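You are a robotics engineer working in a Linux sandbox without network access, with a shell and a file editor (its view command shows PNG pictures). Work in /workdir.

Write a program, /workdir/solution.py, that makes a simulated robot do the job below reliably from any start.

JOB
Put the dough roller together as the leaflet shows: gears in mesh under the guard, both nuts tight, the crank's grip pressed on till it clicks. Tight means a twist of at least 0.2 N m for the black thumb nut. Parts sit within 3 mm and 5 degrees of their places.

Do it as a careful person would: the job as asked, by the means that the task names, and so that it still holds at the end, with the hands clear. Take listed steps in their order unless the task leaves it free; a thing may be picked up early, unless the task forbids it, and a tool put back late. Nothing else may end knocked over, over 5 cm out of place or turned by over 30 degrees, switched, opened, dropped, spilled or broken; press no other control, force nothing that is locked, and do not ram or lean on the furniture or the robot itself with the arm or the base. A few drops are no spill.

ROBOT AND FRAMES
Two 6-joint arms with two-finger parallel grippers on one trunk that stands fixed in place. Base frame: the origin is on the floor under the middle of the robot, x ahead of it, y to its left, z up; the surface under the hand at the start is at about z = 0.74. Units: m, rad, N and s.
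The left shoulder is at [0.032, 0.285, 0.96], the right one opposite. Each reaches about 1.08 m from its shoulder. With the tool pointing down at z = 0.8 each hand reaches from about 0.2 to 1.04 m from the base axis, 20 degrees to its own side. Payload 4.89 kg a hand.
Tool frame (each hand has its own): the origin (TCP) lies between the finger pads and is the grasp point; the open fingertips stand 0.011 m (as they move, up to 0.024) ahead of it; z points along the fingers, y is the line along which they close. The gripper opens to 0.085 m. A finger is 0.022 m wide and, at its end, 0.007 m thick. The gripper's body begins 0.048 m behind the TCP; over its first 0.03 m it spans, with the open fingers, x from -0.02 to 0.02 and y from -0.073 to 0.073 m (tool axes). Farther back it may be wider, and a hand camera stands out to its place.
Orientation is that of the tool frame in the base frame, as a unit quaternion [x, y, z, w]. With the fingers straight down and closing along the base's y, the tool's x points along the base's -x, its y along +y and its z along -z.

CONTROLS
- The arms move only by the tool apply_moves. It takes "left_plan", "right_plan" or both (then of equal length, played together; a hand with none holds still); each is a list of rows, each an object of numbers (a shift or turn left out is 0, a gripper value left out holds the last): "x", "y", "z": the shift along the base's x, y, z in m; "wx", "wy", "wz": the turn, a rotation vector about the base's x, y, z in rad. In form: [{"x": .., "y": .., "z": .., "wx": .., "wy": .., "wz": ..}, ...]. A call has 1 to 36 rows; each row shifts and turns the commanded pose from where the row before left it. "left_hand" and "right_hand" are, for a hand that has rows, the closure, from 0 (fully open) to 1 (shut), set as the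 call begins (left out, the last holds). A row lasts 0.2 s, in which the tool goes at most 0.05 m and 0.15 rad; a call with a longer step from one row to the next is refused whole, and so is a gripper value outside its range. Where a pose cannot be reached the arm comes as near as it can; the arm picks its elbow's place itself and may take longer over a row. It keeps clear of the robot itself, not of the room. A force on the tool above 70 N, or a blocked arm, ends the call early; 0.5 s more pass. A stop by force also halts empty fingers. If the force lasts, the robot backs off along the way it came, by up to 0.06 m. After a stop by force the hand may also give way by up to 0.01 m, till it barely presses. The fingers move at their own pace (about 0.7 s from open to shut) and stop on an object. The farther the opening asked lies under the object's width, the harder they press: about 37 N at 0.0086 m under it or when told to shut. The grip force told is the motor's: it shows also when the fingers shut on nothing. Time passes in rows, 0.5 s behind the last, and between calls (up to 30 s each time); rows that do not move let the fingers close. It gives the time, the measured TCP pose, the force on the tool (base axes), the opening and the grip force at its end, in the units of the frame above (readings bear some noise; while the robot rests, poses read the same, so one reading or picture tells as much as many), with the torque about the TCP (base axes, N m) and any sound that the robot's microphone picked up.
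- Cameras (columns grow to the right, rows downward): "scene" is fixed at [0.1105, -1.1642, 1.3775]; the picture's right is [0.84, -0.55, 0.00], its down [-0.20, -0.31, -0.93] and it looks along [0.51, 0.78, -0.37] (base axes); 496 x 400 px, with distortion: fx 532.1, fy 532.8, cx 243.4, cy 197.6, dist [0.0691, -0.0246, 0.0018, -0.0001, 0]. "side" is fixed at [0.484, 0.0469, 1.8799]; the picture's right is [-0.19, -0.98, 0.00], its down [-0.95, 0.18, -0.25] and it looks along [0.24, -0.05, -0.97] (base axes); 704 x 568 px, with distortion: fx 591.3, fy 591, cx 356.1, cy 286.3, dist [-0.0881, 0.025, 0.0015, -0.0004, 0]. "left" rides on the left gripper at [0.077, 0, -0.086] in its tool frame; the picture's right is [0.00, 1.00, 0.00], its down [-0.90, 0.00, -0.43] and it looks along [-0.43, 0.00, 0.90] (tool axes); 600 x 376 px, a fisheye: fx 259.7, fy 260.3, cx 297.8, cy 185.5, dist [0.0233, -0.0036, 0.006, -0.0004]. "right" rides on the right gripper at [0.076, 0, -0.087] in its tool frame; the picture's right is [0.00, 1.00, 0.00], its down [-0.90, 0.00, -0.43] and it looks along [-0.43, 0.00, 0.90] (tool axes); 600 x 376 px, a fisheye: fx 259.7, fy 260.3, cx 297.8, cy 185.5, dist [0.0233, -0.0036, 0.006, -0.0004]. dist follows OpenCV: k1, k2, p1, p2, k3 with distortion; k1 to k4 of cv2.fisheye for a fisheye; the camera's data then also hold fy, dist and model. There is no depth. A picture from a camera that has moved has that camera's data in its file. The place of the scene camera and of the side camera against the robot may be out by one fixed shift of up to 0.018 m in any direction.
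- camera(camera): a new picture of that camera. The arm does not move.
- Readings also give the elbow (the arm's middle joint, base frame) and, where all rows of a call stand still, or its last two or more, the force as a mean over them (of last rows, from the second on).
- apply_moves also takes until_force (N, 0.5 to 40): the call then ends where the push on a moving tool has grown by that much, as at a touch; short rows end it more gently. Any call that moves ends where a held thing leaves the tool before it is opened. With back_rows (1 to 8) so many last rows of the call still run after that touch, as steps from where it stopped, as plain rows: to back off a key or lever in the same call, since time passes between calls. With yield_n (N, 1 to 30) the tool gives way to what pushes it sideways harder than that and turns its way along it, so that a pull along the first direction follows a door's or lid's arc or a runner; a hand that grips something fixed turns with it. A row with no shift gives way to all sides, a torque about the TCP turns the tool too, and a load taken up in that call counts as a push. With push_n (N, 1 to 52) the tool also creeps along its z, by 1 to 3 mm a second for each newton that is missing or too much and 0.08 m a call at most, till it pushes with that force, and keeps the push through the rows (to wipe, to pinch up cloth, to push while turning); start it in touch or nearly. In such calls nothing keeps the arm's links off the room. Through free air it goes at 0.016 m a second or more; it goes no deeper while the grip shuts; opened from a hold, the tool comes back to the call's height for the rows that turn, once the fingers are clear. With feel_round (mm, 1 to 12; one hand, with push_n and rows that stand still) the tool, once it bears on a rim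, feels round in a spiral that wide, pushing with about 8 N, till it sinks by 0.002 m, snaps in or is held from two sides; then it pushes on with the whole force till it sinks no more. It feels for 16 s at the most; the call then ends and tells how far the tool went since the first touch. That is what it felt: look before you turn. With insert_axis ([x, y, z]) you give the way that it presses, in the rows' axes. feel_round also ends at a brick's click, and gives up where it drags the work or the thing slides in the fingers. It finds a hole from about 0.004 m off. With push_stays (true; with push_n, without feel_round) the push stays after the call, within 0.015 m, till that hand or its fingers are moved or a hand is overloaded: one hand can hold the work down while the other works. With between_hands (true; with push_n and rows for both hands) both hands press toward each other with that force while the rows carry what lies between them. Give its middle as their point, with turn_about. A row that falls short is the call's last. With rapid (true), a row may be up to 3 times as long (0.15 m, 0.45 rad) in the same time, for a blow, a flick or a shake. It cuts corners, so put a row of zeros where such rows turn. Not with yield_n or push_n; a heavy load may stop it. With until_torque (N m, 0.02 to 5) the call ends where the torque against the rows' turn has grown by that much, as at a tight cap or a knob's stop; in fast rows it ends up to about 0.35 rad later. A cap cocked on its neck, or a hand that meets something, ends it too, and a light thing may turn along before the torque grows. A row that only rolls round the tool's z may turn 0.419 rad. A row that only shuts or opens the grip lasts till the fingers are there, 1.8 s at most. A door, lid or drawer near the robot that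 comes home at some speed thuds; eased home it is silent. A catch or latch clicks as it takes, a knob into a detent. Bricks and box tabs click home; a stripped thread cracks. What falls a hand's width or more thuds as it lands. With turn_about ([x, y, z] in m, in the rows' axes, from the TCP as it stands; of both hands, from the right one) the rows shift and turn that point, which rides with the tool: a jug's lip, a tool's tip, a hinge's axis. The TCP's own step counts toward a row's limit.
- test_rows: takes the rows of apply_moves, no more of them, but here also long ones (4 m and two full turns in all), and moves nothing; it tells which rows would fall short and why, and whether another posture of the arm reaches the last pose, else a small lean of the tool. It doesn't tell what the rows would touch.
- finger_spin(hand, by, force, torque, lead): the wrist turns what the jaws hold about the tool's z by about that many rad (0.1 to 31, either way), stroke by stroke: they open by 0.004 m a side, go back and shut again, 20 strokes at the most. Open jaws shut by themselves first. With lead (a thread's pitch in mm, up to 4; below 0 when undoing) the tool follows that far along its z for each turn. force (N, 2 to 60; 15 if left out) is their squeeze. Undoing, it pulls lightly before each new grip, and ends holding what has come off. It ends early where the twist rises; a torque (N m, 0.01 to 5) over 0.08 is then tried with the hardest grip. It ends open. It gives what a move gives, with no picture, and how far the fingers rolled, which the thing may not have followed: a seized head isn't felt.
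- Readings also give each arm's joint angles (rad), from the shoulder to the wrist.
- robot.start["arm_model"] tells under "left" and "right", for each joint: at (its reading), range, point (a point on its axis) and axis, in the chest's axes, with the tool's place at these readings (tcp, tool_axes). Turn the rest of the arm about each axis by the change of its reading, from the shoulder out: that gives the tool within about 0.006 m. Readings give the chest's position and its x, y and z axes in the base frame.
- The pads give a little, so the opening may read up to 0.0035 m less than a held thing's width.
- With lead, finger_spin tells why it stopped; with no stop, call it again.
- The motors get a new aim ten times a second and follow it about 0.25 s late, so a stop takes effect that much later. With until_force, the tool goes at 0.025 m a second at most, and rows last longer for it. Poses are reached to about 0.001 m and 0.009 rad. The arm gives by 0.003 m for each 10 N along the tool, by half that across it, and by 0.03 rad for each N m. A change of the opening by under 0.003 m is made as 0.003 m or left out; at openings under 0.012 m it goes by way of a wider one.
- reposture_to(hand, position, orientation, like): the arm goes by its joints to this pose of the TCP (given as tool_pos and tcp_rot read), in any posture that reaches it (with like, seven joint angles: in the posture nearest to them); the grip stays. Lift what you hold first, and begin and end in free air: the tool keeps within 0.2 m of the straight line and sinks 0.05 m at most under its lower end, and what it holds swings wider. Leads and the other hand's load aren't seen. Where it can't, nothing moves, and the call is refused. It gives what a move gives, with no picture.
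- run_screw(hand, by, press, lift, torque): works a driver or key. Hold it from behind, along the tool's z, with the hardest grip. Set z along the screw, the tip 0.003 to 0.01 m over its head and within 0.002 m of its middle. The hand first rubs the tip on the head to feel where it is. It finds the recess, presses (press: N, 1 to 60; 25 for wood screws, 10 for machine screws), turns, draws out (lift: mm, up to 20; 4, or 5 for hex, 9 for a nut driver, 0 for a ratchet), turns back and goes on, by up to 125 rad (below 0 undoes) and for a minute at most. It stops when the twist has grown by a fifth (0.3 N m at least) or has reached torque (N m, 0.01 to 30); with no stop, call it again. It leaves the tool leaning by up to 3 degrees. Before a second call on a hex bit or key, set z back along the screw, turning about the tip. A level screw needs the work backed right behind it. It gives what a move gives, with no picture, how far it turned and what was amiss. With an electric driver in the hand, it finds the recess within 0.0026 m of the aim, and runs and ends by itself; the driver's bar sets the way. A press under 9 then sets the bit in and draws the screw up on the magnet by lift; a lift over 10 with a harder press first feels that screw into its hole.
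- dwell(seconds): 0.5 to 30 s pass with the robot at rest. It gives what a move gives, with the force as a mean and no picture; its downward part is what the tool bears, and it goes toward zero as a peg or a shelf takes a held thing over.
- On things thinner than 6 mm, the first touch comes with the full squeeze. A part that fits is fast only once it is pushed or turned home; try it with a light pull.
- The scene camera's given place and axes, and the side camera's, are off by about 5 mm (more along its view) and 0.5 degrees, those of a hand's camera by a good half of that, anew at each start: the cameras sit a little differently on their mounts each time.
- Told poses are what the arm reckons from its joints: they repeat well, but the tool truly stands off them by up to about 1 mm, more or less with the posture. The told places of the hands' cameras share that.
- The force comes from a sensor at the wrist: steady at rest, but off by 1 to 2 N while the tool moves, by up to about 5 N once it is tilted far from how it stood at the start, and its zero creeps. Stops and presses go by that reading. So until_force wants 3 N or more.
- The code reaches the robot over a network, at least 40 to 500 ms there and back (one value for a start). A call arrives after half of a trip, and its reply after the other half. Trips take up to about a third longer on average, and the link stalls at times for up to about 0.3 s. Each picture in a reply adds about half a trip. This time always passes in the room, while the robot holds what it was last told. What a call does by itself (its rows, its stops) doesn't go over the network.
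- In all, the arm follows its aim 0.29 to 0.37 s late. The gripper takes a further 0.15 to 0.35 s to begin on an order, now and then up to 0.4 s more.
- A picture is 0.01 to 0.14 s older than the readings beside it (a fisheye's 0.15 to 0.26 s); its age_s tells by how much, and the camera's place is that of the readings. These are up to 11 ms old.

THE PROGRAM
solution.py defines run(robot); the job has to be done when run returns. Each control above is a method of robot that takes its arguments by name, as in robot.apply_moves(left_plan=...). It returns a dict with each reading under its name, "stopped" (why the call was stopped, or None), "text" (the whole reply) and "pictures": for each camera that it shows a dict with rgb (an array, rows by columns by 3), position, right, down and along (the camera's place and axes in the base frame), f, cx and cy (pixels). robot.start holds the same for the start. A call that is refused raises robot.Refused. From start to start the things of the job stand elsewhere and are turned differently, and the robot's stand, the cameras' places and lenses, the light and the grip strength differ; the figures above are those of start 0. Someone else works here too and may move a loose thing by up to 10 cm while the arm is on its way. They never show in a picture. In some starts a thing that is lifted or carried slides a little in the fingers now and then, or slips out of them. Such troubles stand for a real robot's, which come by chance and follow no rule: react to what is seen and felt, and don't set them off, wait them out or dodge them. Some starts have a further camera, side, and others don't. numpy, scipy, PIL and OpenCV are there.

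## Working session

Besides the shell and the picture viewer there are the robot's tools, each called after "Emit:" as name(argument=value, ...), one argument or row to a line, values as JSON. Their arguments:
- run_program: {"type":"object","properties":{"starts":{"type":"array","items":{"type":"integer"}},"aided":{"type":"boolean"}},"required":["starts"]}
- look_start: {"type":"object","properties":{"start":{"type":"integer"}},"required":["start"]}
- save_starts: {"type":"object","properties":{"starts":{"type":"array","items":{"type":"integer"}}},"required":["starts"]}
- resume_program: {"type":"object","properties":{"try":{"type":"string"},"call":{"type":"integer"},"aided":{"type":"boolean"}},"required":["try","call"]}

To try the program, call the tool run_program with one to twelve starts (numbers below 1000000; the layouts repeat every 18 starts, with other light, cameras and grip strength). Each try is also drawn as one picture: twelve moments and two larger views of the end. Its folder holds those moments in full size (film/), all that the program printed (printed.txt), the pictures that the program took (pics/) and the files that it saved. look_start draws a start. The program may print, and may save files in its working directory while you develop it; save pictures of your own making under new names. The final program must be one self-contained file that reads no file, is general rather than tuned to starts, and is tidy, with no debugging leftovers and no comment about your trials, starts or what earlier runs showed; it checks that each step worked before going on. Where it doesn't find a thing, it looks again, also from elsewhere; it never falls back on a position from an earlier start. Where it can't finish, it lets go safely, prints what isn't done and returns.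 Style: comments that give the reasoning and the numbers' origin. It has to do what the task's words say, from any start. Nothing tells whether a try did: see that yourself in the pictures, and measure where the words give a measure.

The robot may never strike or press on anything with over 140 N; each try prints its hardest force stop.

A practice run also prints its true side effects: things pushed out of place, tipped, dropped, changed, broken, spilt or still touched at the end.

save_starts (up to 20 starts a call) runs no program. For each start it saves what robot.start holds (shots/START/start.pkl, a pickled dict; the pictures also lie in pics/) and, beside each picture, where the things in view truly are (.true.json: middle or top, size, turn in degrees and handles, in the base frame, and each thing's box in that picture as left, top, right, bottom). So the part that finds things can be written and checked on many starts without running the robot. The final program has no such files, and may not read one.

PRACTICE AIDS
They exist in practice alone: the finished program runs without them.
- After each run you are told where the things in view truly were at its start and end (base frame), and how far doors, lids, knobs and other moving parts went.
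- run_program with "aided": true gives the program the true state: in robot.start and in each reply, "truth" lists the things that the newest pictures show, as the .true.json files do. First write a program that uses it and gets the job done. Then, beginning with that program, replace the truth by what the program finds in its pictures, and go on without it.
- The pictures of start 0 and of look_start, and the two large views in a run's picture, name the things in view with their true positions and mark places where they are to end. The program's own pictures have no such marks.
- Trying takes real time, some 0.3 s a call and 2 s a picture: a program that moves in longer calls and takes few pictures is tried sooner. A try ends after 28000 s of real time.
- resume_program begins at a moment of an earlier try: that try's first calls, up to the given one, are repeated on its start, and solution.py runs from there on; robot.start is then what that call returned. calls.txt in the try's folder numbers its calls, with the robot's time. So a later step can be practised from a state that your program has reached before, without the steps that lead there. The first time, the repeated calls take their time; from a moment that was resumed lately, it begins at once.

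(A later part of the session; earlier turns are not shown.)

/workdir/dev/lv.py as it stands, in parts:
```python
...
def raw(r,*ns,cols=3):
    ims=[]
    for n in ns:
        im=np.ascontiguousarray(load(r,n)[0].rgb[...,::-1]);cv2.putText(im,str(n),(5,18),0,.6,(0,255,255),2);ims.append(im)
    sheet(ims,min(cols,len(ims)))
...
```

```bash
cd /workdir; cat src/q_job*
```

```text
# ---------------------------------------------------------------------------------------------
# The job
# ---------------------------------------------------------------------------------------------

class Job:
    ATTEMPTS = 10
    # The push (N) at which a loose fit counts as blocked or as seated. Parts slide in the fingers at 19 N.
    SEATING_FORCE = 8.0
    # Half as much again as the job asks for, as the wrist's reading errs by some hundredths (N m).
    NUT_TORQUE = 0.3
    # Push fits take up to 45 N, but the machine slides over the table at about 26 N unless it is held down.
    PRESSING_FORCE, HOLDING_FORCE = 50.0, 30.0
    # How far a part may be from its seat: what the job allows, less the error of the measurement.
    SEAT_DISTANCE, SEAT_ANGLE = 2.5 * MM, 4.0

    def __init__(self, robot):
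        self.arms, self.world = Arms(robot), World()
        self.kinds, self.mover = self.world.kinds, Mover(self.arms, self.world)
        self.eyes = Eyes(self.arms, self.world, self.mover)
        self.handler = Handler(self.arms, self.world, self.mover, self.eyes)
        self.places = leaflet_places(self.kinds)
        self.crank_place, self.grip_place = self.places[-2:]
        self.tight_nuts = []

    def fast(self, place):
        """Whether a part needs no more screwing or pressing. The grip is the only one that snaps."""
        if place is self.grip_place:
            return any("snap" in sound or "click" in sound for sound in self.arms.sounds)
        return place.kind is not self.kinds.nut or place in self.tight_nuts

    def undone(self):
        return [place.name + " (not fast)" * place.filled for place in self.places
                if not (place.filled and self.fast(place))]

    def work(self):
        self.prepare()
        self.persist(Siting(self.handler, self.places).arrange)
        for place in self.places:
            self.persist(self.do, place)
        self.persist(self.review)

    def finish(self):
        """Sets down what is still held, and takes the hands clear."""
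        with contextlib.suppress(Setback):
            self.handler.empty_hands()
        for hand in HANDS:
            with contextlib.suppress(Setback):
                if self.handler.holds(hand):
                    self.handler.let_go(hand)
                self.mover.park(hand)

    def persist(self, step, *arguments):
        """Repeats a step after a setback, with empty hands and the frame measured anew."""
        for attempt in range(self.ATTEMPTS):
            try:
                if attempt:
                    self.handler.empty_hands()
                    self.eyes.inspect(self.world.frame)
                return step(*arguments)
            except Setback:
                if attempt == self.ATTEMPTS - 1:
                    raise

    def prepare(self):
        for hand in HANDS:
            rise = max(0, Eyes.SURVEY_HEIGHT - self.arms.aim[hand][2, 3])
            self.arms.slide(hand, moved(self.arms.aim[hand], rise * EZ), 0.04)
        self.eyes.take_stock(self.eyes.get_bearings())

    def do(self, place):
        """One step of the leaflet, from wherever an earlier attempt has left it."""
        if place is self.grip_place and place.thing is not None:
            # The crank sits loosely on its hexagon, so a failed attempt with the grip may have taken it off.
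            self.do(self.crank_place)
        hand = None if place.filled else self.fill(place)
        # The hand that has let go of a tall part sees it too steeply to tell how high it stands.
        self.check(place, [self.mover.look(hand)] if hand and place.kind.shape.high[2] < 0.1 else [])
        if not self.fast(place):
            self.check(place, [self.mover.look(self.press_grip() if place is self.grip_place else self.tighten(place))])
        if not self.fast(place):
            raise Setback(f"the {place.kind.name} is not fast")

    def review(self):
        """A last look at the parts that the top plate does not lock in."""
        views = self.eyes.views_of(self.world.frame, 3, 0.33, (40, 60))
        for place in self.places[[place.kind for place in self.places].index(self.kinds.guard):]:
            if place.filled:
                self.check(place, views, assurance=0.5)
            else:
                self.do(place)

    def start_of(self, thing, place):
        """The stop at which a part is taken. One that is stuck on its way in comes out the same way."""
        frame, items = self.world.frame.pose, self.world.items(thing)
        if thing is place.thing and place.engaged(frame):
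            return Stop(thing.kind, thing.pose, items, (place.way - place.offset(frame)) @ frame[:3, :3].T)
        return taking_stop(thing, items)

    def fill(self, place):
        """Brings a part to its place, setting it down and taking it anew if need be. Returns the last hand."""
        world = self.world
        self.arms.sounds.clear()
        if place is self.crank_place and not place.engaged(world.frame.pose):
            # The drive roller turns by some degrees as it settles into its seats.
            place.seat = crank_seat(self.eyes.hexagon_roll())
        if place.thing is None:
            goal = place.stop(world.frame.pose, world.items())
            place.thing = min((thing for thing in world.loose if thing.kind is place.kind),
                              key=lambda thing: plan_carries(self.start_of(thing, place), [goal])[0])
        thing = place.thing
        for _ in range(5):
            self.eyes.inspect(thing)
            start, goal = self.start_of(thing, place), place.stop(world.frame.pose, world.items(thing))
            carry = self.handler.plan(thing, start, goal)
            if carry is None:
                self.make_room(thing, goal)
                continue
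            _, stop, h, j = carry
            self.handler.take(thing, start, h, j)
            if stop is goal:
                self.fit_in(place, HANDS[h], *goal.choice(h, j))
                return HANDS[h]
            self.handler.set_down(HANDS[h], stop)
        raise Setback(f"the {thing.kind.name} does not come to lie as it should")

    def make_room(self, thing, goal):
        """Sets aside the loose part that lies nearest to this one or to its goal."""
        spots = np.array([thing.middle, goal.pose[:3, 3]])[:, :2]
        gaps = {other: np.linalg.norm(spots - other.middle[:2], axis=1).min() - other.kind.shape.radius
                for other in self.world.loose if other is not thing}
        if min(gaps.values(), default=1) > 0.15:
            raise Setback(f"no hand can bring the {thing.kind.name} to its place")
        room = Shape([box(-120, 120, -120, 120, 0, 100)], step=500)
        self.handler.set_aside(min(gaps, key=gaps.get), [(room, shift(x, y, FLOOR)) for x, y in spots])

    def fit_in(self, place, hand, target, play):
        """Lines the held part up by sight, puts it home and lets go."""
        # The variant of the seat, under the part's symmetry, that the plan chose.
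        variant = inverse(self.world.frame.pose @ place.seat) @ target

        def tool_for(off, twist=offset()):
            seat = moved(twisted(place.seat, twist), off)
            return self.world.frame.pose @ seat @ variant @ inverse(self.mover.loads[hand][1])

        self.mover.go(hand, tool_for(place.way[0]))
        try:
            self.line_up(place, hand, functools.partial(tool_for, place.way[0]), tool_for(0))
            self.handler.guarded(hand, tool_for(place.way[1]))
            self.enter(place, hand, tool_for)
        except Setback:
            if self.handler.holds(hand):
                self.mover.troubles.append(tool_for(0))
                self.back_out(place, hand)
            raise
        try:
            self.mover.park(OTHER[hand])
            if place.kind is self.kinds.nut:
                self.screw(place, hand)
            if place is self.crank_place:
                self.hang_crank(hand)
        finally:
            self.handler.release(hand, play)
            place.thing.seat = inverse(self.world.frame.pose) @ place.thing.pose

    def back_out(self, place, hand):
        """Draws a held part straight off its place, far enough that no end of it stays caught if it has swung."""
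        thing, in_hand = self.mover.loads[hand]
        frame, tool = self.world.frame.pose, self.arms.aim[hand]
        thing.pose = tool @ in_hand
        rest = max(place.way[0] @ place.out, place.way[-1] @ place.out + 0.025) - place.offset(frame) @ place.out
        self.arms.slide(hand, moved(tool, max(rest, 0) * frame[:3, :3] @ place.out), 0.005)

    def line_up(self, place, hand, wanted, home, twice=False):
        """Measures frame and part in one picture, and moves the tool to the pose that wanted() then gives.
        The other hand may look too; it keeps clear of this one's way home."""
        for count in range(3):
            view = self.mover.look(hand)
            self.eyes.locate_frame(view)
            self.eyes.locate_held(hand, view, home, twice and count == 0)
            in_hand = self.mover.loads[hand][1]
            if gap_between(in_hand @ place.kind.grasps[self.handler.grasps[hand]], np.eye(4))[1] > 15:
                raise Setback(f"the {place.kind.name} has swung round in the fingers")
            if place is self.grip_place:
                self.follow_crank(view)
                if self.eyes.refutes(view, self.crank_place.thing):
                    raise Setback("the crank is not on its shaft")
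            corners = apply(in_hand, place.kind.shape.corners)
            miss = np.abs(apply(wanted(), corners) - apply(view.tool, corners)).max()
            stopped = miss > 0.25 * MM and self.arms.settle(hand, wanted(), corners[:, 2].max())
            if stopped:
                raise Setback(stopped)
            if miss < 2 * MM:
                return

    def enter(self, place, hand, tool_for):
        """Feels the part in from the last point of its way. Where it is blocked, it looks from the
        side too, and then tries beside. Level fits lie across the own camera's view, so they always do."""
        for count, twist in enumerate(itertools.chain([offset()] * 2, itertools.islice(place.tries, 8))):
            self.line_up(place, hand, functools.partial(tool_for, place.way[-1], twist), tool_for(0),
                         twice=count > 0 or place.out[2] < 0.5)
            self.arms.slide(hand, tool_for(-3 * MM * place.out, twist), 1 * MM, until_force=self.SEATING_FORCE)
            if not self.handler.holds(hand):
                raise Setback(f"the {place.kind.name} has slipped")
            # The arm gives under the push, and the stop leaves the tool where it barely presses.
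            short = (self.arms.tool(hand) - tool_for(0, twist))[:3, 3] @ self.world.frame.pose[:3, :3] @ place.out
            L('  enter', twist[:4] * 1e3, round(short * 1e3, 1))  #DBG
            if short < place.rest + self.SEAT_DISTANCE:
                return
            # Somewhat farther back than before, as the part may have swung in the fingers.
            self.arms.slide(hand, tool_for(place.way[-1] + 0.01 * place.out, twist), 0.004)
        raise Setback(f"the {place.kind.name} does not go in")

    def screw(self, place, hand):
        """Runs a nut down its stud until it is tight. One call of the control makes up to five turns."""
        for _ in range(6):
            stopped = self.arms.call("finger_spin", [hand], hand=hand, by=31, lead=1.0, torque=self.NUT_TORQUE)
            L('  screw', (inverse(self.world.frame.pose @ place.seat) @ self.arms.tool(hand) @ self.mover.loads[hand][1])[:3, 3] * 1e3)  #DBG
            if "rose to the torque" in str(stopped):
                self.tight_nuts.append(place)
            if stopped:
                break
        self.mover.loads[hand] = place.thing, inverse(self.arms.tool(hand)) @ self.world.frame.pose @ place.seat

    def tighten(self, place):
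        """Goes on with a nut that is on its stud but not yet tight. Returns the hand."""
        nut = place.thing
        stop = Stop(nut.kind, nut.pose, self.world.items(nut), (), functools.partial(place.liking, self.world.frame.pose))
        cost, h, j = stop.cheapest()
        if not np.isfinite(cost):
            raise Setback("no hand can turn the nut")
        self.handler.take(nut, stop, h, j)
        try:
            self.screw(place, HANDS[h])
        finally:
            self.handler.release(HANDS[h], stop.choice(h, j)[1])
        return HANDS[h]

    def follow_crank(self, view):
        """Notes how the crank hangs, which sets the grip's place too. Returns its roll."""
        crank, grip = self.crank_place, self.grip_place
        roll = self.eyes.crank_roll(crank.thing, view)
        crank.seat, grip.seat = crank_seat(roll), crank_seat(roll) @ GRIP_ON_CRANK
        self.world.move(crank.thing, self.world.frame.pose @ crank.seat)
        return roll

    def hang_crank(self, hand):
        """Turns the crank, and the rollers with it, until it hangs straight down as in the leaflet."""
        view = self.mover.look(hand)
        self.eyes.locate_frame(view)
        roll = self.follow_crank(view)
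        crank, tool, axis = self.crank_place.thing, self.arms.aim[hand], self.world.frame.pose @ DRIVE_SEAT
        self.mover.loads[hand] = crank, inverse(view.tool) @ crank.pose
        if abs(roll) > 1.5:
            # The shaft rolls up its seat by some degrees before it slides, and would roll back by as much.
            beyond = -roll - 7 * np.sign(roll)
            turns = np.r_[np.linspace(0, beyond, 15), np.linspace(beyond, -roll, 4)]
            self.arms.follow({hand: [axis @ turn(EX, by) @ inverse(axis) @ tool for by in turns]})

    def check(self, place, views, assurance=0.0):
        """Makes sure that a part sits at its place. The views' evidence adds to the assurance
        that there already is: one clear view is enough, else more are taken from other sides."""
        thing, frame, expected = place.thing, self.world.frame, place.thing.seat
        allowed = self.SEAT_DISTANCE + (0 if self.fast(place) else place.rest)
        views, sightings = list(views), [(0.0, expected)]
        for count in range(len(views) + 4):
            if count == len(views):
                views.append(self.eyes.view_of_fitted(thing, views))
            self.eyes.locate_frame(views[count])
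            if place in (self.crank_place, self.grip_place):
                self.follow_crank(views[count])
            seat = thing.kind.nearest_turn(place.seat, expected)
            seats = [moved(seat, up * place.out) for up in np.arange(0, place.way[-1] @ place.out, 3 * MM)]
            quality = self.eyes.locate_fitted(thing, views[count], seats) / thing.kind.clarity
            distance, angle = thing.kind.misfit(thing.seat, place.seat)
            # A wrong pose still reaches a quality of about 0.3.
            if distance < allowed and angle < self.SEAT_ANGLE:
                assurance += max(0, quality - 0.3)
            else:
                assurance -= max(0, quality - 0.5)
                sightings.append((quality, thing.seat))
            if assurance > 0.6:
                return
            self.world.move(thing, frame.pose @ expected)
        quality, seat = max(sightings, key=lambda sighting: sighting[0])
        thing.pose, thing.seat, thing.fallen = frame.pose @ seat, None, quality < Eyes.SURE
        raise Setback(f"the {thing.kind.name} does not sit at its place")

    def pressing_poses(self):
        """The hand that pushes on the grip, its tool pose, and the other hand's on the machine, or None."""
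        frame, items, plans = self.world.frame.pose, self.world.items(), []
        for hand in HANDS:
            push = pressing_stop(frame, self.grip_place.thing.pose, items).shun(self.mover.wariness).only(hand)
            cost, _, j = push.cheapest()
            if np.isfinite(cost):
                tool = push.pose @ PUSH.grasps[j]
                hold = Stop(HOLD_DOWN, frame, items).shun(self.mover.wariness).only(OTHER[hand], joints_for(hand, tool))
                effort, _, k = hold.cheapest()
                plans.append((cost + min(effort, 10), hand, tool, frame @ HOLD_DOWN.grasps[k] if effort < 10 else None))
        if not plans:
            raise Setback("no hand can push on the grip")
        return min(plans, key=lambda plan: plan[0])[1:]

    @contextlib.contextmanager
    def holding_down(self, hand, tool):
        """For as long as this lasts, the hand's shut fingertips press the machine to the table."""
        self.arms.open_to(hand, 0)
        self.mover.go(hand, tool @ shift(z=-Stop.RUN_IN), alone=False)
        try:
            self.handler.guarded(hand, tool)
            self.arms.follow({hand: [tool]}, rest=12, push_n=self.HOLDING_FORCE, push_stays=True)
            yield
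        finally:
            self.handler.withdraw(hand, 0)
            self.arms.aim[hand] = self.arms.tool(hand)
            self.mover.park(hand)

    def press_grip(self):
        """Pushes on the grip's end with the shut fingertips, as their friction is too weak for
        the fit, in small steps until it has clicked. Returns the hand."""
        arms, inward = self.arms, self.world.frame.pose[:3, 0]
        hand, tool, hold = self.pressing_poses()
        before = moved(tool, -PUSH_RUN * inward)
        self.mover.park(OTHER[hand])
        arms.open_to(hand, 0)
        self.mover.go(hand, before @ shift(z=-Stop.RUN_IN))
        try:
            self.handler.guarded(hand, before)
            with contextlib.nullcontext() if hold is None else self.holding_down(OTHER[hand], hold):
                idle = arms.force(hand)
                arms.slide(hand, moved(tool, 0.016 * inward), 1.5 * MM, until_force=6)
                # Each step adds some 2.5 N. Two more follow the click, to take the grip fully home.
                # The tool gives way by 5 mm at most; if it goes farther, the machine slides.
                touch, extra = arms.tool(hand), 2
                for _ in range(30):
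                    L('  push', round((idle - arms.force(hand)) @ inward, 1), (arms.tool(hand) - tool)[:3, 3] @ self.world.frame.pose[:3, :3] * 1e3, arms.force(OTHER[hand]), self.fast(self.grip_place))  #DBG
                    extra -= self.fast(self.grip_place)
                    if (extra < 0 or (idle - arms.force(hand)) @ inward > self.PRESSING_FORCE
                            or (arms.tool(hand) - touch)[:3, 3] @ inward > 0.012):
                        break
                    arms.slide(hand, moved(arms.aim[hand], 1.2 * MM * inward))
                arms.slide(hand, before, 0.004)
        finally:
            arms.slide(hand, before, 0.004)
            self.handler.withdraw(hand, 0.05)
        return hand


def run(robot):
    job = Job(robot)
    try:
        job.work()
    except Setback as setback:
        print(f"Stopped: {setback}. Not done: {', '.join(job.undone()) or 'the last look at the whole'}.")
    else:
        print("The dough roller is put together.")
    finally:
        job.finish()
```

```bash
cd /workdir; cp -r src dev/src_024; cat dev/debug.py dev/build.sh dev/t4.py dev/lv.py dev/ed.py dev/mock.py | head -330
```

```text
# ---- development harness ----
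import pickle, time, os, traceback
np.set_printoptions(precision=2, suppress=True, linewidth=200)
_LOG = open('log.txt', 'w'); _N = [0]; _J = []
def L(*a):
    print(f'[{_N[0]}]', *a, file=_LOG); _LOG.flush()
def _tw(A, B, axes=np.eye(3)):
    t = twist_between(A, B); return f'{t[:3] @ axes * 1e3} {np.degrees(t[3:] @ axes)}'
def _overlay(v, items, target=None, span=None, N=420, others=(), gamma=.75):
    eye = v.camera[:3, 3]
    if target is None: target = apply(items[0][1], items[0][0].middle)
    if span is None: span = max(items[0][0].radius * 2.3, .07)
    d = unit(target - eye); up = -v.camera[:3, 1]
    r = unit(np.cross(d, up)); dn = np.cross(d, r); g = (np.arange(N) - N / 2 + .5) * span / N
    uv = v.project(target + g[None, :, None] * r + g[:, None, None] * dn).astype(np.float32)
    im = cv2.remap(v.rgb, uv[..., 0], uv[..., 1], cv2.INTER_CUBIC); im = np.ascontiguousarray((255 * (im / 255.) ** gamma).astype(np.uint8)[..., ::-1])
    for k, (sh, T) in enumerate(items):
        P, _ = v.visible_edges(sh, T, [o for o in list(items) + list(others) if o[1] is not T]); Y = apply(T, P) - eye
        s = np.linalg.norm(target - eye) / np.maximum(Y @ d, 1e-3); q = np.c_[(Y @ r) * s, (Y @ dn) * s] * N / span + N / 2 - .5
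        for x in q[(np.abs(q) < 2 * N).all(1)]: cv2.circle(im, tuple(int(a) for a in x * 16), 15, [(0, 255, 0), (255, 0, 255)][min(k, 1)], -1, cv2.LINE_AA, 4)
    return im
def _shot(tag, v, thing):
    W = _J[0].world
    im = _overlay(v, [(thing.kind.shape, thing.pose), (W.frame.kind.shape, W.frame.pose)][:1 + (thing is not W.frame)], others=W.items(thing, W.frame))
    cv2.putText(im, f'{v.n} {tag}', (5, 18), 0, .6, (0, 255, 255), 2); cv2.imwrite(f'o_{v.n:03d}_{tag}.jpg', im)
class _Proxy:
    def __init__(s, robot): s.r = robot; s.Refused = robot.Refused; s.start = robot.start
    def __getattr__(s, name):
        f = getattr(s.r, name)
        def g(**k):
            try: r = f(**k)
            except s.Refused as e:
                L('REFUSED', name, e); raise
            _N[0] += 1
            if name != 'camera':
                hs = [h for h in HANDS if h + '_plan' in k or k.get('hand') == h]
                opts = {a: b for a, b in k.items() if not a.endswith('_plan')}
                if opts or r['stopped'] or r.get('heard'):
                    L('   .', name[:5], len(k.get(hs[0] + '_plan', ())) if hs else '', opts, f"t={r['clock']}", *[f"F{np.array(r[h + '_wrist_force'])} M{np.array(r[h + '_moment'])} w{r[h + '_grip_width']*1e3:.1f}" for h in hs], (r['stopped'] or '')[:160], r.get('heard') or '')
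                if name != 'apply_moves' or 'push_n' in k: L('   TEXT', [x for x in r['text'].split('\n') if x[:4] not in ('left', 'righ', 'ches', 'cloc')])
            return r
        return g
def _wrap(cls, name):
    def deco(w):
        f = getattr(cls, name); setattr(cls, name, lambda *a, **k: w(f, *a, **k))
    return deco
_Q = [0, 0]; _judge = judge
def judge(*a):
    _Q[:] = _judge(*a); return tuple(_Q)
_refine = refine
def refine(*a, **k):
    r = _refine(*a, **k); _Q[0] = r[1]; return r
@_wrap(Arms, 'look')
def _(f, s, hand, known):
    v = f(s, hand, known); v.n = _N[0]
    pickle.dump((hand, v.tool, v.opening, _state()), open(f'v_{v.n:03d}.pkl', 'wb'))
    return v
@_wrap(Arms, 'settle')
def _(f, s, hand, goal, *a, **k):
    n = _N[0]; r = f(s, hand, goal, *a, **k); L('  settle', _N[0] - n, _tw(goal, s.tool(hand))); return r
@_wrap(Eyes, 'measure')
def _(f, s, thing, views, off, *a):
    T = thing.pose; r = f(s, thing, views, off, *a); L('  measure', thing.kind.name, [v.n for v in views], r, f'q{_Q[0]/thing.kind.clarity:.2f} lead{thing.lead:.0f}', _tw(T, thing.pose)); _shot('m', views[-1], thing); return r
@_wrap(Eyes, 'locate_frame')
def _(f, s, view, *a):
    T = s.world.frame.pose
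    try: return f(s, view, *a)
    finally: L('  frame', f'q{_Q[0]/s.world.frame.kind.clarity:.2f}', _tw(T, s.world.frame.pose, T[:3, :3]))
@_wrap(Eyes, 'locate_held')
def _(f, s, hand, view, *a, **k):
    thing, T = s.mover.loads[hand]
    try: return f(s, hand, view, *a, **k)
    finally:
        m = shift(*thing.kind.shape.middle); L('  held', f'q{_Q[0]/thing.kind.clarity:.2f}', _tw(T @ m, s.mover.loads[hand][1] @ m)); _shot('h', view, thing)
@_wrap(Eyes, '_fit_held')
def _(f, s, hand, views):
    q, T, plain = r = f(s, hand, views); thing = s.mover.loads[hand][0]; _Q[0] = q * thing.kind.clarity
    if len(views) > 1:
        old, thing.pose = thing.pose, T; _shot('s', views[1], thing); thing.pose = old
    return r
@_wrap(Handler, 'set_aside')
def _(f, s, thing, *a):
    L('SET ASIDE', thing.kind.name); return f(s, thing, *a)
@_wrap(Eyes, 'locate_fitted')
def _(f, s, thing, view, seats):
    views = [view]; T = s.world.frame.pose @ seats[0]; q = f(s, thing, view, seats); L('  fitted', thing.kind.name, f'q{q/thing.kind.clarity:.2f}', _tw(T, thing.pose, s.world.frame.pose[:3, :3]), 'seat', (inverse(s.world.frame.pose) @ thing.pose)[:3, 3] * 1e3); _shot('f', views[-1], thing); return q
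@_wrap(Eyes, 'crank_roll')
def _(f, *a):
    r = f(*a); L('  crank roll', round(r, 1)); return r
@_wrap(Eyes, 'hexagon_roll')
def _(f, *a):
    r = f(*a); L('  hexagon roll', round(r, 1)); return r
@_wrap(Eyes, 'find_again')
def _(f, s, thing):
    L('FIND AGAIN', thing.kind.name); T = thing.pose; r = f(s, thing); L('  found', _tw(T, thing.pose)); return r
@_wrap(Eyes, 'take_stock')
def _(f, s, *a):
    f(s, *a)
    for t in s.world.things: L('STOCK', t.kind.name, t.middle * 1e3, f'q{t.quality/t.kind.clarity:.2f}')
@_wrap(Handler, 'grab')
def _(f, s, hand, thing, grasp, width, play, *a, **k):
    t = thing.pose @ grasp; L(' grab', hand, thing.kind.name, f'lean{np.degrees(np.arccos(-t[2, 2] * .99999)):.0f} w{width*1e3:.1f} play{play*1e3:.0f}', apply(grasp, EZ * finger_lead(width)) * 1e3); return f(s, hand, thing, grasp, width, play, *a, **k)
@_wrap(Handler, 'set_down')
def _(f, s, hand, stop):
    L(' set_down', hand, stop.pose[:3, 3] * 1e3); return f(s, hand, stop)
@_wrap(Siting, 'choose')
def _(f, s):
    t = time.process_time(); site = f(s); L('SITE', 'stay' if site is None else _tw(s.world.frame.pose, site), f'cpu{time.process_time()-t:.0f}'); return site
@_wrap(Job, 'persist')
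def _(f, s, step, *a):
    def logged(*a):
        pickle.dump(_state(), open(f's_{_N[0]:03d}.pkl', 'wb'))
        L('STEP', step.__name__, getattr(a[0], 'name', '') if a else '', f"t={s.arms.reading['clock']} cpu{time.process_time():.0f}")
        try: return step(*a)
        except Setback as e:
            L('SETBACK', str(e)[:200], '<', ' '.join(x.name for x in traceback.extract_tb(e.__traceback__) if x.name not in ('_', '<lambda>', 'logged')), '>'); _S.append(str(e)[:50]); raise
    if RESUME and a and a[0].filled and s.fast(a[0]): return
    return f(s, logged, *a)
_S = []
def _state():
    J = _J[0]; W = J.world; ix = W.things.index
    return dict(things=[(t.kind.name, t.pose, t.seat, t.fallen) for t in W.things], mounts=dict(J.arms.mounts), told=J.arms.told_mounts, bounds=W.bounds, aim=dict(J.arms.aim),
                places=[(ix(p.thing) if p.thing in W.things else None, p.seat) for p in J.places], loads={h: l and (ix(l[0]), l[1]) for h, l in J.mover.loads.items()}, grasps=dict(J.handler.grasps), tight=[J.places.index(p) for p in J.tight_nuts], sounds=list(J.arms.sounds))
def _restore(J, st):
    W = J.world; K = {k.name: k for k in vars(J.kinds).values() if isinstance(k, Kind)}; W.unseen = []; W.things = []
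    for n, T, seat, fallen in st['things']:
        t = Thing(K[n], T); t.seat, t.fallen = seat, fallen; W.things.append(t)
    J.arms.mounts.update(st['mounts']); J.arms.told_mounts = st['told']; W.bounds = st['bounds']; J.arms.aim.update(st['aim']); J.handler.grasps.update(st['grasps'])
    for p, (i, seat) in zip(J.places, st['places']): p.thing, p.seat = None if i is None else W.things[i], seat
    J.tight_nuts = [J.places[k] for k in st.get('tight', (8, 9))]; J.arms.sounds = st.get('sounds', [])
    for h, l in st['loads'].items(): J.mover.loads[h] = l and (W.things[l[0]], l[1])
@_wrap(Job, '__init__')
def _(f, s, robot):
    f(s, robot); _J[:] = [s]
    if RESUME:
        _restore(s, pickle.load(open(RESUME, 'rb'))); _N[0] = int(RESUME.split('_')[-1][:-4]); s.prepare = lambda: None
        if s.world.fitted: Siting.arrange = lambda s: None
_run = run
def run(robot):
    try: _run(_Proxy(robot))
    except Exception:
        L(traceback.format_exc()); print(traceback.format_exc()[-600:])
    J = _J[0]; L('END', f"t={J.arms.reading['clock']} cpu{time.process_time():.0f}", J.arms.sounds); pickle.dump(_state(), open(f's_{_N[0]:03d}.pkl', 'wb'))
    print('calls', _N[0], 'setbacks', _S)
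RESUME = None
#!/bin/sh
# build.sh            final program;  build.sh -d [state.pkl] [more files]   with the harness
cd /workdir
if [ "$1" = "-d" ]; then shift; cat src/*.py dev/debug.py > solution.py
  case "$1" in *.pkl) echo "RESUME = '$(realpath $1)'" >> solution.py; shift;; esac
  for f in "$@"; do cat $f >> solution.py; done
else cat src/*.py "$@" | grep -v "#DBG" > solution.py; fi
python3 -m py_compile solution.py && rm -rf __pycache__
exec(open('/workdir/dev/mock.py').read())
def restored(run,n,start):
    st=pickle.load(open(f'/workdir/runs/{run}/s_{n:03d}.pkl','rb'));r=Mock(start%18)
    r.T=dict(st['aim']); r.start={**r.start,**r.reading()}
    J=Job(r);W=J.world;K={k.name:k for k in vars(J.kinds).values() if isinstance(k,Kind)};W.unseen=[]
    for nm,T,seat,fallen in st['things']:
        t=Thing(K[nm],T);t.seat,t.fallen=seat,fallen;W.things.append(t)
    W.bounds=st['bounds']
    for p,(i,seat) in zip(J.places,st['places']): p.thing,p.seat=None if i is None else W.things[i],seat
    return r,J
if __name__=='__main__':
    r,J=restored('020_start30',481,30); r.w['right']=0.022; J.arms.reading=r.reading()
    M=J.mover
    for h in HANDS:
        q=J.arms.joints(h);o=M.obstacles(h);print(h,q,(inverse(J.world.frame.pose)@J.arms.tool(h)).round(3),o.clearance(placed(tool_at(h,q),M._spheres(h))),o.arm_clearance(h,q))
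    _r=Mover.route
    def rr(s,h,g):
        print('route',h,g); return _r(s,h,g)
    Mover.route=rr
    try: J.eyes.hexagon_roll()
    except Setback as e: print(e)
exec(open('/workdir/dev/core.py').read())
import sys,os
from PIL import Image
K=Kinds();KN={k.name:k for k in vars(K).values() if isinstance(k,Kind)}
def rundir(r): return glob.glob(f'/workdir/runs/{r}')[0] if glob.glob(f'/workdir/runs/{r}') else glob.glob(f'/workdir/runs/{r}*')[0]
def load(r,n,off=0):
    d=rundir(r);hand,tool,op,st=pickle.load(open(f'{d}/v_{n:03d}.pkl','rb'))
    vs=sorted(int(f.split('_')[-1][:-4]) for f in glob.glob(d+'/v_*.pkl'));ps=sorted((f for f in glob.glob(d+'/pics/*t.json') if '/000_' not in f and 'true' not in f),key=lambda f:int(f.split('/')[-1].split('_')[0]))
    f=ps[len(ps)-len(vs)+vs.index(n)];p=json.load(open(f));p['rgb']=np.array(Image.open(f[:-4]+'png').convert('RGB'))
    v=View(hand,p,st['mounts'],tool,op);v.tag=str(n);v.n=n
    W=World.__new__(World);W.kinds=K;W.things=[];W.unseen=[];W.bounds=st['bounds']
    for nm,T,seat,f in st['things']:
        t=Thing(KN[nm],T);t.seat=seat;W.things.append(t)
    v.known=W.items();v.load=st['loads'][hand] and (W.things[st['loads'][hand][0]],st['loads'][hand][1])
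    return v,W

def raw(r,*ns,cols=3):
    ims=[]
    for n in ns:
        im=np.ascontiguousarray(load(r,n)[0].rgb[...,::-1]);cv2.putText(im,str(n),(5,18),0,.6,(0,255,255),2);ims.append(im)
    sheet(ims,min(cols,len(ims)))
def tw(A,B,ax=None):
    ax=A[:3,:3] if ax is None else ax
    return twist_between(A,B)@np.kron(np.eye(2),ax)*[1e3,1e3,1e3,57.3,57.3,57.3]
def ed(f,*pairs):
    p=f if '/' in f else [x for x in __import__('glob').glob('/workdir/src/*.py') if x.split('/')[-1].startswith(f)][0];s=open(p).read()
    for a,b in zip(pairs[::2],pairs[1::2]):
        assert s.count(a)==1,(s.count(a),a);s=s.replace(a,b)
    open(p,'w').write(s)
exec(open('/workdir/dev/core.py').read())
import sys; sys.path.insert(0,'/workdir/dev')
from truth import things as truth_things
class Mock:
    class Refused(Exception): pass
    def __init__(s,n):
        s.start=pickle.load(open(f'/workdir/shots/{n}/start.pkl','rb')); s.T={h:tool_of(s.start,h) for h in HANDS}; s.w={h:.085 for h in HANDS}
        s.rows=0; s.calls=0; s.pics=0; s.start['truth']=truth_things(n)
    def reading(s):
        r={'stopped':None,'text':''}
        for h in HANDS:
            r[h+'_tool_pos']=s.T[h][:3,3].copy(); r[h+'_tcp_rot']=Rotation.from_matrix(s.T[h][:3,:3]).as_quat(); r[h+'_grip_width']=s.w[h]; r[h+'_wrist_force']=np.zeros(3); r[h+'_moment']=np.zeros(3)
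            r[h+'_joint angles']=np.insert(joints_for(h,s.T[h]),2,0)
        return r
    def apply_moves(s,**k):
        s.calls+=1
        for h in HANDS:
            if h+'_hand' in k: s.w[h]=.085*(1-k[h+'_hand'])
            for row in k.get(h+'_plan',[]):
                t=np.array([row[a] for a in('x','y','z','wx','wy','wz')])
                assert np.linalg.norm(t[:3])<=.05 and np.linalg.norm(t[3:])<=.15,t
                s.T[h]=twisted(s.T[h],t)
                assert np.isfinite(joints_for(h,s.T[h])).all()
        s.rows+=max(len(k.get(h+'_plan',[])) for h in HANDS)
        return s.reading()
    def camera(s,camera):
        s.pics+=1;p=dict(s.start['pictures'][camera]); C=s.T[camera]@CAMERA_ON_TOOL
        p.update(position=C[:3,3],right=C[:3,0],down=C[:3,1],along=C[:3,2]); return {'pictures':{camera:p}}
```

```bash
cd /workdir; grep -E "SETBACK|SLID|FIND|found|SITE|ASIDE|END|REFUSED" runs/024_start45/log.txt | cut -c1-200 | head -60; echo; grep -E "SETBACK|SLID|FIND|found|SITE|ASIDE|END|REFUSED|  enter" runs/024_start42/log.txt | cut -c1-200 | head -80
```

```text
[72] SITE stay cpu11
[115] SETBACK stopped in row 18 (left hand): the held thing left the tool; the commanded pose is now the measured one < do fill fit_in go >
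[120] FIND AGAIN bronze block
[130]   found [ 14.04 -12.29  15.69] [-21.84  88.11  31.83]
[130] FIND AGAIN bronze block
[140]   found [-0.16 -0.06 -0.28] [-0.02  0.21  0.27]
[140] SET ASIDE thumb nut
[162] FIND AGAIN bronze block
[172]   found [ 0.09 -0.09  0.29] [-0.02 -0.15  0.09]
[172] SET ASIDE top roller
[176] SETBACK the top roller cannot be put out of the way < do fill make_room set_aside >
[180] FIND AGAIN bronze block
[190]   found [-0.01  0.09 -0.  ] [-0.12 -0.18 -0.28]
[190] SET ASIDE top roller
[194] SETBACK the top roller cannot be put out of the way < do fill make_room set_aside >
[198] FIND AGAIN bronze block
[208]   found [-0.05 -0.05 -0.23] [0.05 0.07 0.14]
[208] SET ASIDE top roller
[212] SETBACK the top roller cannot be put out of the way < do fill make_room set_aside >
[216] FIND AGAIN bronze block
[231]   found [ 0.65 -0.76  0.34] [-0.29  0.15  0.44]
[231] SET ASIDE top roller
[236] SETBACK the top roller cannot be put out of the way < do fill make_room set_aside >
[240] FIND AGAIN bronze block
[255]   found [-0.29  0.14  0.34] [-0.23  0.14 -0.39]
[255] SET ASIDE top roller
[260] SETBACK the top roller cannot be put out of the way < do fill make_room set_aside >
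[264] FIND AGAIN bronze block
[279]   found [ 0.34  0.16 -0.52] [-0.41 -1.12  0.69]
[279] SET ASIDE top roller
[284] SETBACK the top roller cannot be put out of the way < do fill make_room set_aside >
[288] FIND AGAIN bronze block
[303]   found [-0.44  0.11  0.4 ] [ 0.27  0.98 -0.93]
[303] SET ASIDE top roller
[308] SETBACK the top roller cannot be put out of the way < do fill make_room set_aside >
[312] FIND AGAIN bronze block
[327]   found [ 0.15 -0.23  0.09] [0.19 0.47 0.22]
[327] SET ASIDE top roller
[332] SETBACK the top roller cannot be put out of the way < do fill make_room set_aside >
[336] FIND AGAIN bronze block
[351]   found [ 0.11 -0.14 -0.11] [-0.29  0.19  0.05]
[351] SET ASIDE top roller
[356] SETBACK the top roller cannot be put out of the way < do fill make_room set_aside >
[357] END t=1295.6 cpu380 []

[74] SITE [-80. -40.   0.] [  -0.    0. -100.] cpu9
[129]   enter [0. 0. 0. 0.] -0.4
[145] SETBACK stopped in row 8 (right hand): the held thing left the tool; the commanded pose is now the measured one < do fill take guarded >
[151] FIND AGAIN bronze block
[167]   found [ 2.52 -0.4   0.29] [-0.77  0.26 -5.2 ]
[186]   enter [0. 0. 0. 0.] -0.3
[216]   enter [0. 0. 0. 0.] -0.2
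[248]   enter [0. 0. 0. 0.] 0.2
[273]   enter [0. 0. 0. 0.] -0.3
[298]   enter [0. 0. 0. 0.] -0.7
[334] SETBACK stopped in row 35 (left hand): the held thing left the tool; the commanded pose is now the measured one < do fill fit_in go >
[339] FIND AGAIN guard
[349]   found [171.49 -19.99  27.66] [-125.78   14.82  126.66]
[349] FIND AGAIN guard
[359]   found [ 0.03 -0.23  0.22] [-0.07 -0.14 -0.01]
[359] SET ASIDE thumb nut
[381] FIND AGAIN guard
[391]   found [-144.55   17.94    0.08] [   0.32    0.98 -179.76]
[446]   enter [0. 0. 0. 0.] 13.7
[448]   HELD 1 479 619 SLID [ 0.25 -0.04 13.41  0.02  0.13  0.29] 0.95 1.29
[450]   HELD 2 598 792 SLID [ 0.26 -0.06 13.42  0.02  0.12  0.16] 0.85 1.17
[454]   enter [0. 0. 0. 0.] 0.5
[483]   enter [0. 0. 0. 0.] 0.3
[500] SETBACK stopped in row 17 (left hand): the held thing left the tool; the commanded pose is now the measured one < do fill fit_in go >
[505] FIND AGAIN thumb nut
[515]   found [-33.59 -18.33   1.41] [  -2.78    1.61 -153.16]
[515] FIND AGAIN thumb nut
[525]   found [-0.21  0.01 -0.05] [ -3.07  -0.04 -74.95]
[545]   enter [0. 0. 0. 0.] 5.8
[559] SETBACK the thumb nut does not sit at its place < do check >
[563] FIND AGAIN thumb nut
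[573]   found [  36.68  138.75 -162.76] [-54.59  84.39 -76.74]
[573] FIND AGAIN thumb nut
[583]   found [0.22 0.29 0.34] [23.76 -6.51 -1.56]
[609] SETBACK stopped in row 24 (left hand): the held thing left the tool; the commanded pose is now the measured one < do fill set_down go >
[614] FIND AGAIN crank grip
[624]   found [-16.09  11.33  -0.  ] [ 0.   -0.   -1.65]
[624] FIND AGAIN thumb nut
[634]   found [-21.61 149.98 -25.17] [-29.12 -37.18  14.66]
[634] FIND AGAIN thumb nut
[644]   found [0.14 0.24 0.  ] [ 1.63  1.74 -0.48]
[662]   enter [0. 0. 0. 0.] -3.7
[689] SETBACK the thumb nut is not fast < do >
[715] SETBACK the thumb nut is not fast < do >
[740] SETBACK the thumb nut is not fast < do >
[761] SETBACK the thumb nut is not fast < do >
[787] SETBACK the thumb nut is not fast < do >
[812] SETBACK the thumb nut is not fast < do >
[837] SETBACK the thumb nut is not fast < do >
[838] END t=4656.9 cpu440 []
```

```bash
cd /workdir; for r in runs/02[014]_* runs/019_*; do grep -E "SETBACK|  found" $r/log.txt | awk -v r=$r 'BEGIN{p=0} /left the tool|slipped/{print r, substr($0,1,60), substr($0,length($0)-30); p=1; next} /found/&&p{print "      ",$0; p=0}'; done | cut -c1-170
```

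```text
runs/020_start30 [281] SETBACK stopped in row 9 (right hand): the held thing  red one < do fill set_down go >
       [299]   found [ -8.87 -19.02   3.64] [-6.23 -1.47 -5.32]
runs/020_start32 [270] SETBACK stopped in row 7 (right hand): the held thing  sured one < do fill fit_in go >
       [285]   found [16.69  0.57  0.49] [  0.74   0.18 179.79]
runs/021_start29 [148] SETBACK stopped in row 6 (left hand): the held thing l sured one < do fill fit_in go >
       [164]   found [  71.3  -143.47   35.97] [ 128.52 -124.96    0.38]
runs/021_start30 [403] SETBACK stopped in row 8 (left hand): the held thing l sured one < do fill fit_in go >
       [418]   found [-161.45  128.13   -0.32] [ -2.67   2.68 -23.5 ]
runs/021_start36 [518] SETBACK the crank grip has slipped < do fill set_down  as slipped < do fill set_down >
       [533]   found [-34.61 -18.79  -0.97] [-1.98 -4.81 -6.42]
runs/021_start38 [263] SETBACK stopped in row 7 (right hand): the held thing  sured one < do fill fit_in go >
       [278]   found [-69.21 -15.27  12.45] [ 99.33 -48.99 100.24]
runs/021_start41 [145] SETBACK stopped in row 15 (left hand): the held thing  sured one < do fill fit_in go >
       [161]   found [-96.82 -37.88  -4.13] [-91.41   6.14 -29.21]
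runs/021_start41 [357] SETBACK stopped in row 8 (right hand): the held thing  ed one < do fill take guarded >
       [375]   found [ 2.91  0.21 -0.09] [ 0.36  0.5  -0.45]
runs/024_start42 [145] SETBACK stopped in row 8 (right hand): the held thing  ed one < do fill take guarded >
       [167]   found [ 2.52 -0.4   0.29] [-0.77  0.26 -5.2 ]
runs/024_start42 [334] SETBACK stopped in row 35 (left hand): the held thing  sured one < do fill fit_in go >
       [349]   found [171.49 -19.99  27.66] [-125.78   14.82  126.66]
runs/024_start42 [500] SETBACK stopped in row 17 (left hand): the held thing  sured one < do fill fit_in go >
       [515]   found [-33.59 -18.33   1.41] [  -2.78    1.61 -153.16]
runs/024_start42 [609] SETBACK stopped in row 24 (left hand): the held thing  red one < do fill set_down go >
       [624]   found [-16.09  11.33  -0.  ] [ 0.   -0.   -1.65]
runs/024_start43 [140] SETBACK stopped in row 7 (right hand): the held thing  ed one < do fill take guarded >
       [159]   found [ 3.97  0.21 -2.08] [ 0.03  0.34 -0.94]
runs/024_start45 [115] SETBACK stopped in row 18 (left hand): the held thing  sured one < do fill fit_in go >
       [130]   found [ 14.04 -12.29  15.69] [-21.84  88.11  31.83]
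runs/024_start49 [511] SETBACK stopped in row 12 (left hand): the held thing  sured one < do fill fit_in go >
       [530]   found [26.8  21.31 -1.72] [ 34.83 -25.74  11.77]
runs/019_start23 [347] SETBACK stopped in row 8 (right hand): the held thing  ed one < do fill take guarded >
       [364]   found [ 0.47 -0.63  6.65] [ -0.65   0.46 179.71]
```

```bash
cd /workdir; cat > dev/t6.py <<'EOF'
exec(open('/workdir/dev/lv.py').read())
raw('024_start45',128,130,138,140,cols=2)
EOF
python3 dev/t6.py; ls runs/024_start45/v_1[234]*; ls runs/024_start45/s_*
```

```text
runs/024_start45/v_120.pkl
runs/024_start45/v_122.pkl
runs/024_start45/v_124.pkl
runs/024_start45/v_126.pkl
runs/024_start45/v_128.pkl
runs/024_start45/v_130.pkl
runs/024_start45/v_132.pkl
runs/024_start45/v_134.pkl
runs/024_start45/v_136.pkl
runs/024_start45/v_138.pkl
runs/024_start45/v_140.pkl
runs/024_start45/v_142.pkl
runs/024_start45/v_144.pkl
runs/024_start45/v_147.pkl
runs/024_start45/s_072.pkl
runs/024_start45/s_102.pkl
runs/024_start45/s_130.pkl
runs/024_start45/s_180.pkl
runs/024_start45/s_198.pkl
runs/024_start45/s_216.pkl
runs/024_start45/s_240.pkl
runs/024_start45/s_264.pkl
runs/024_start45/s_288.pkl
runs/024_start45/s_312.pkl
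runs/024_start45/s_336.pkl
runs/024_start45/s_357.pkl
```

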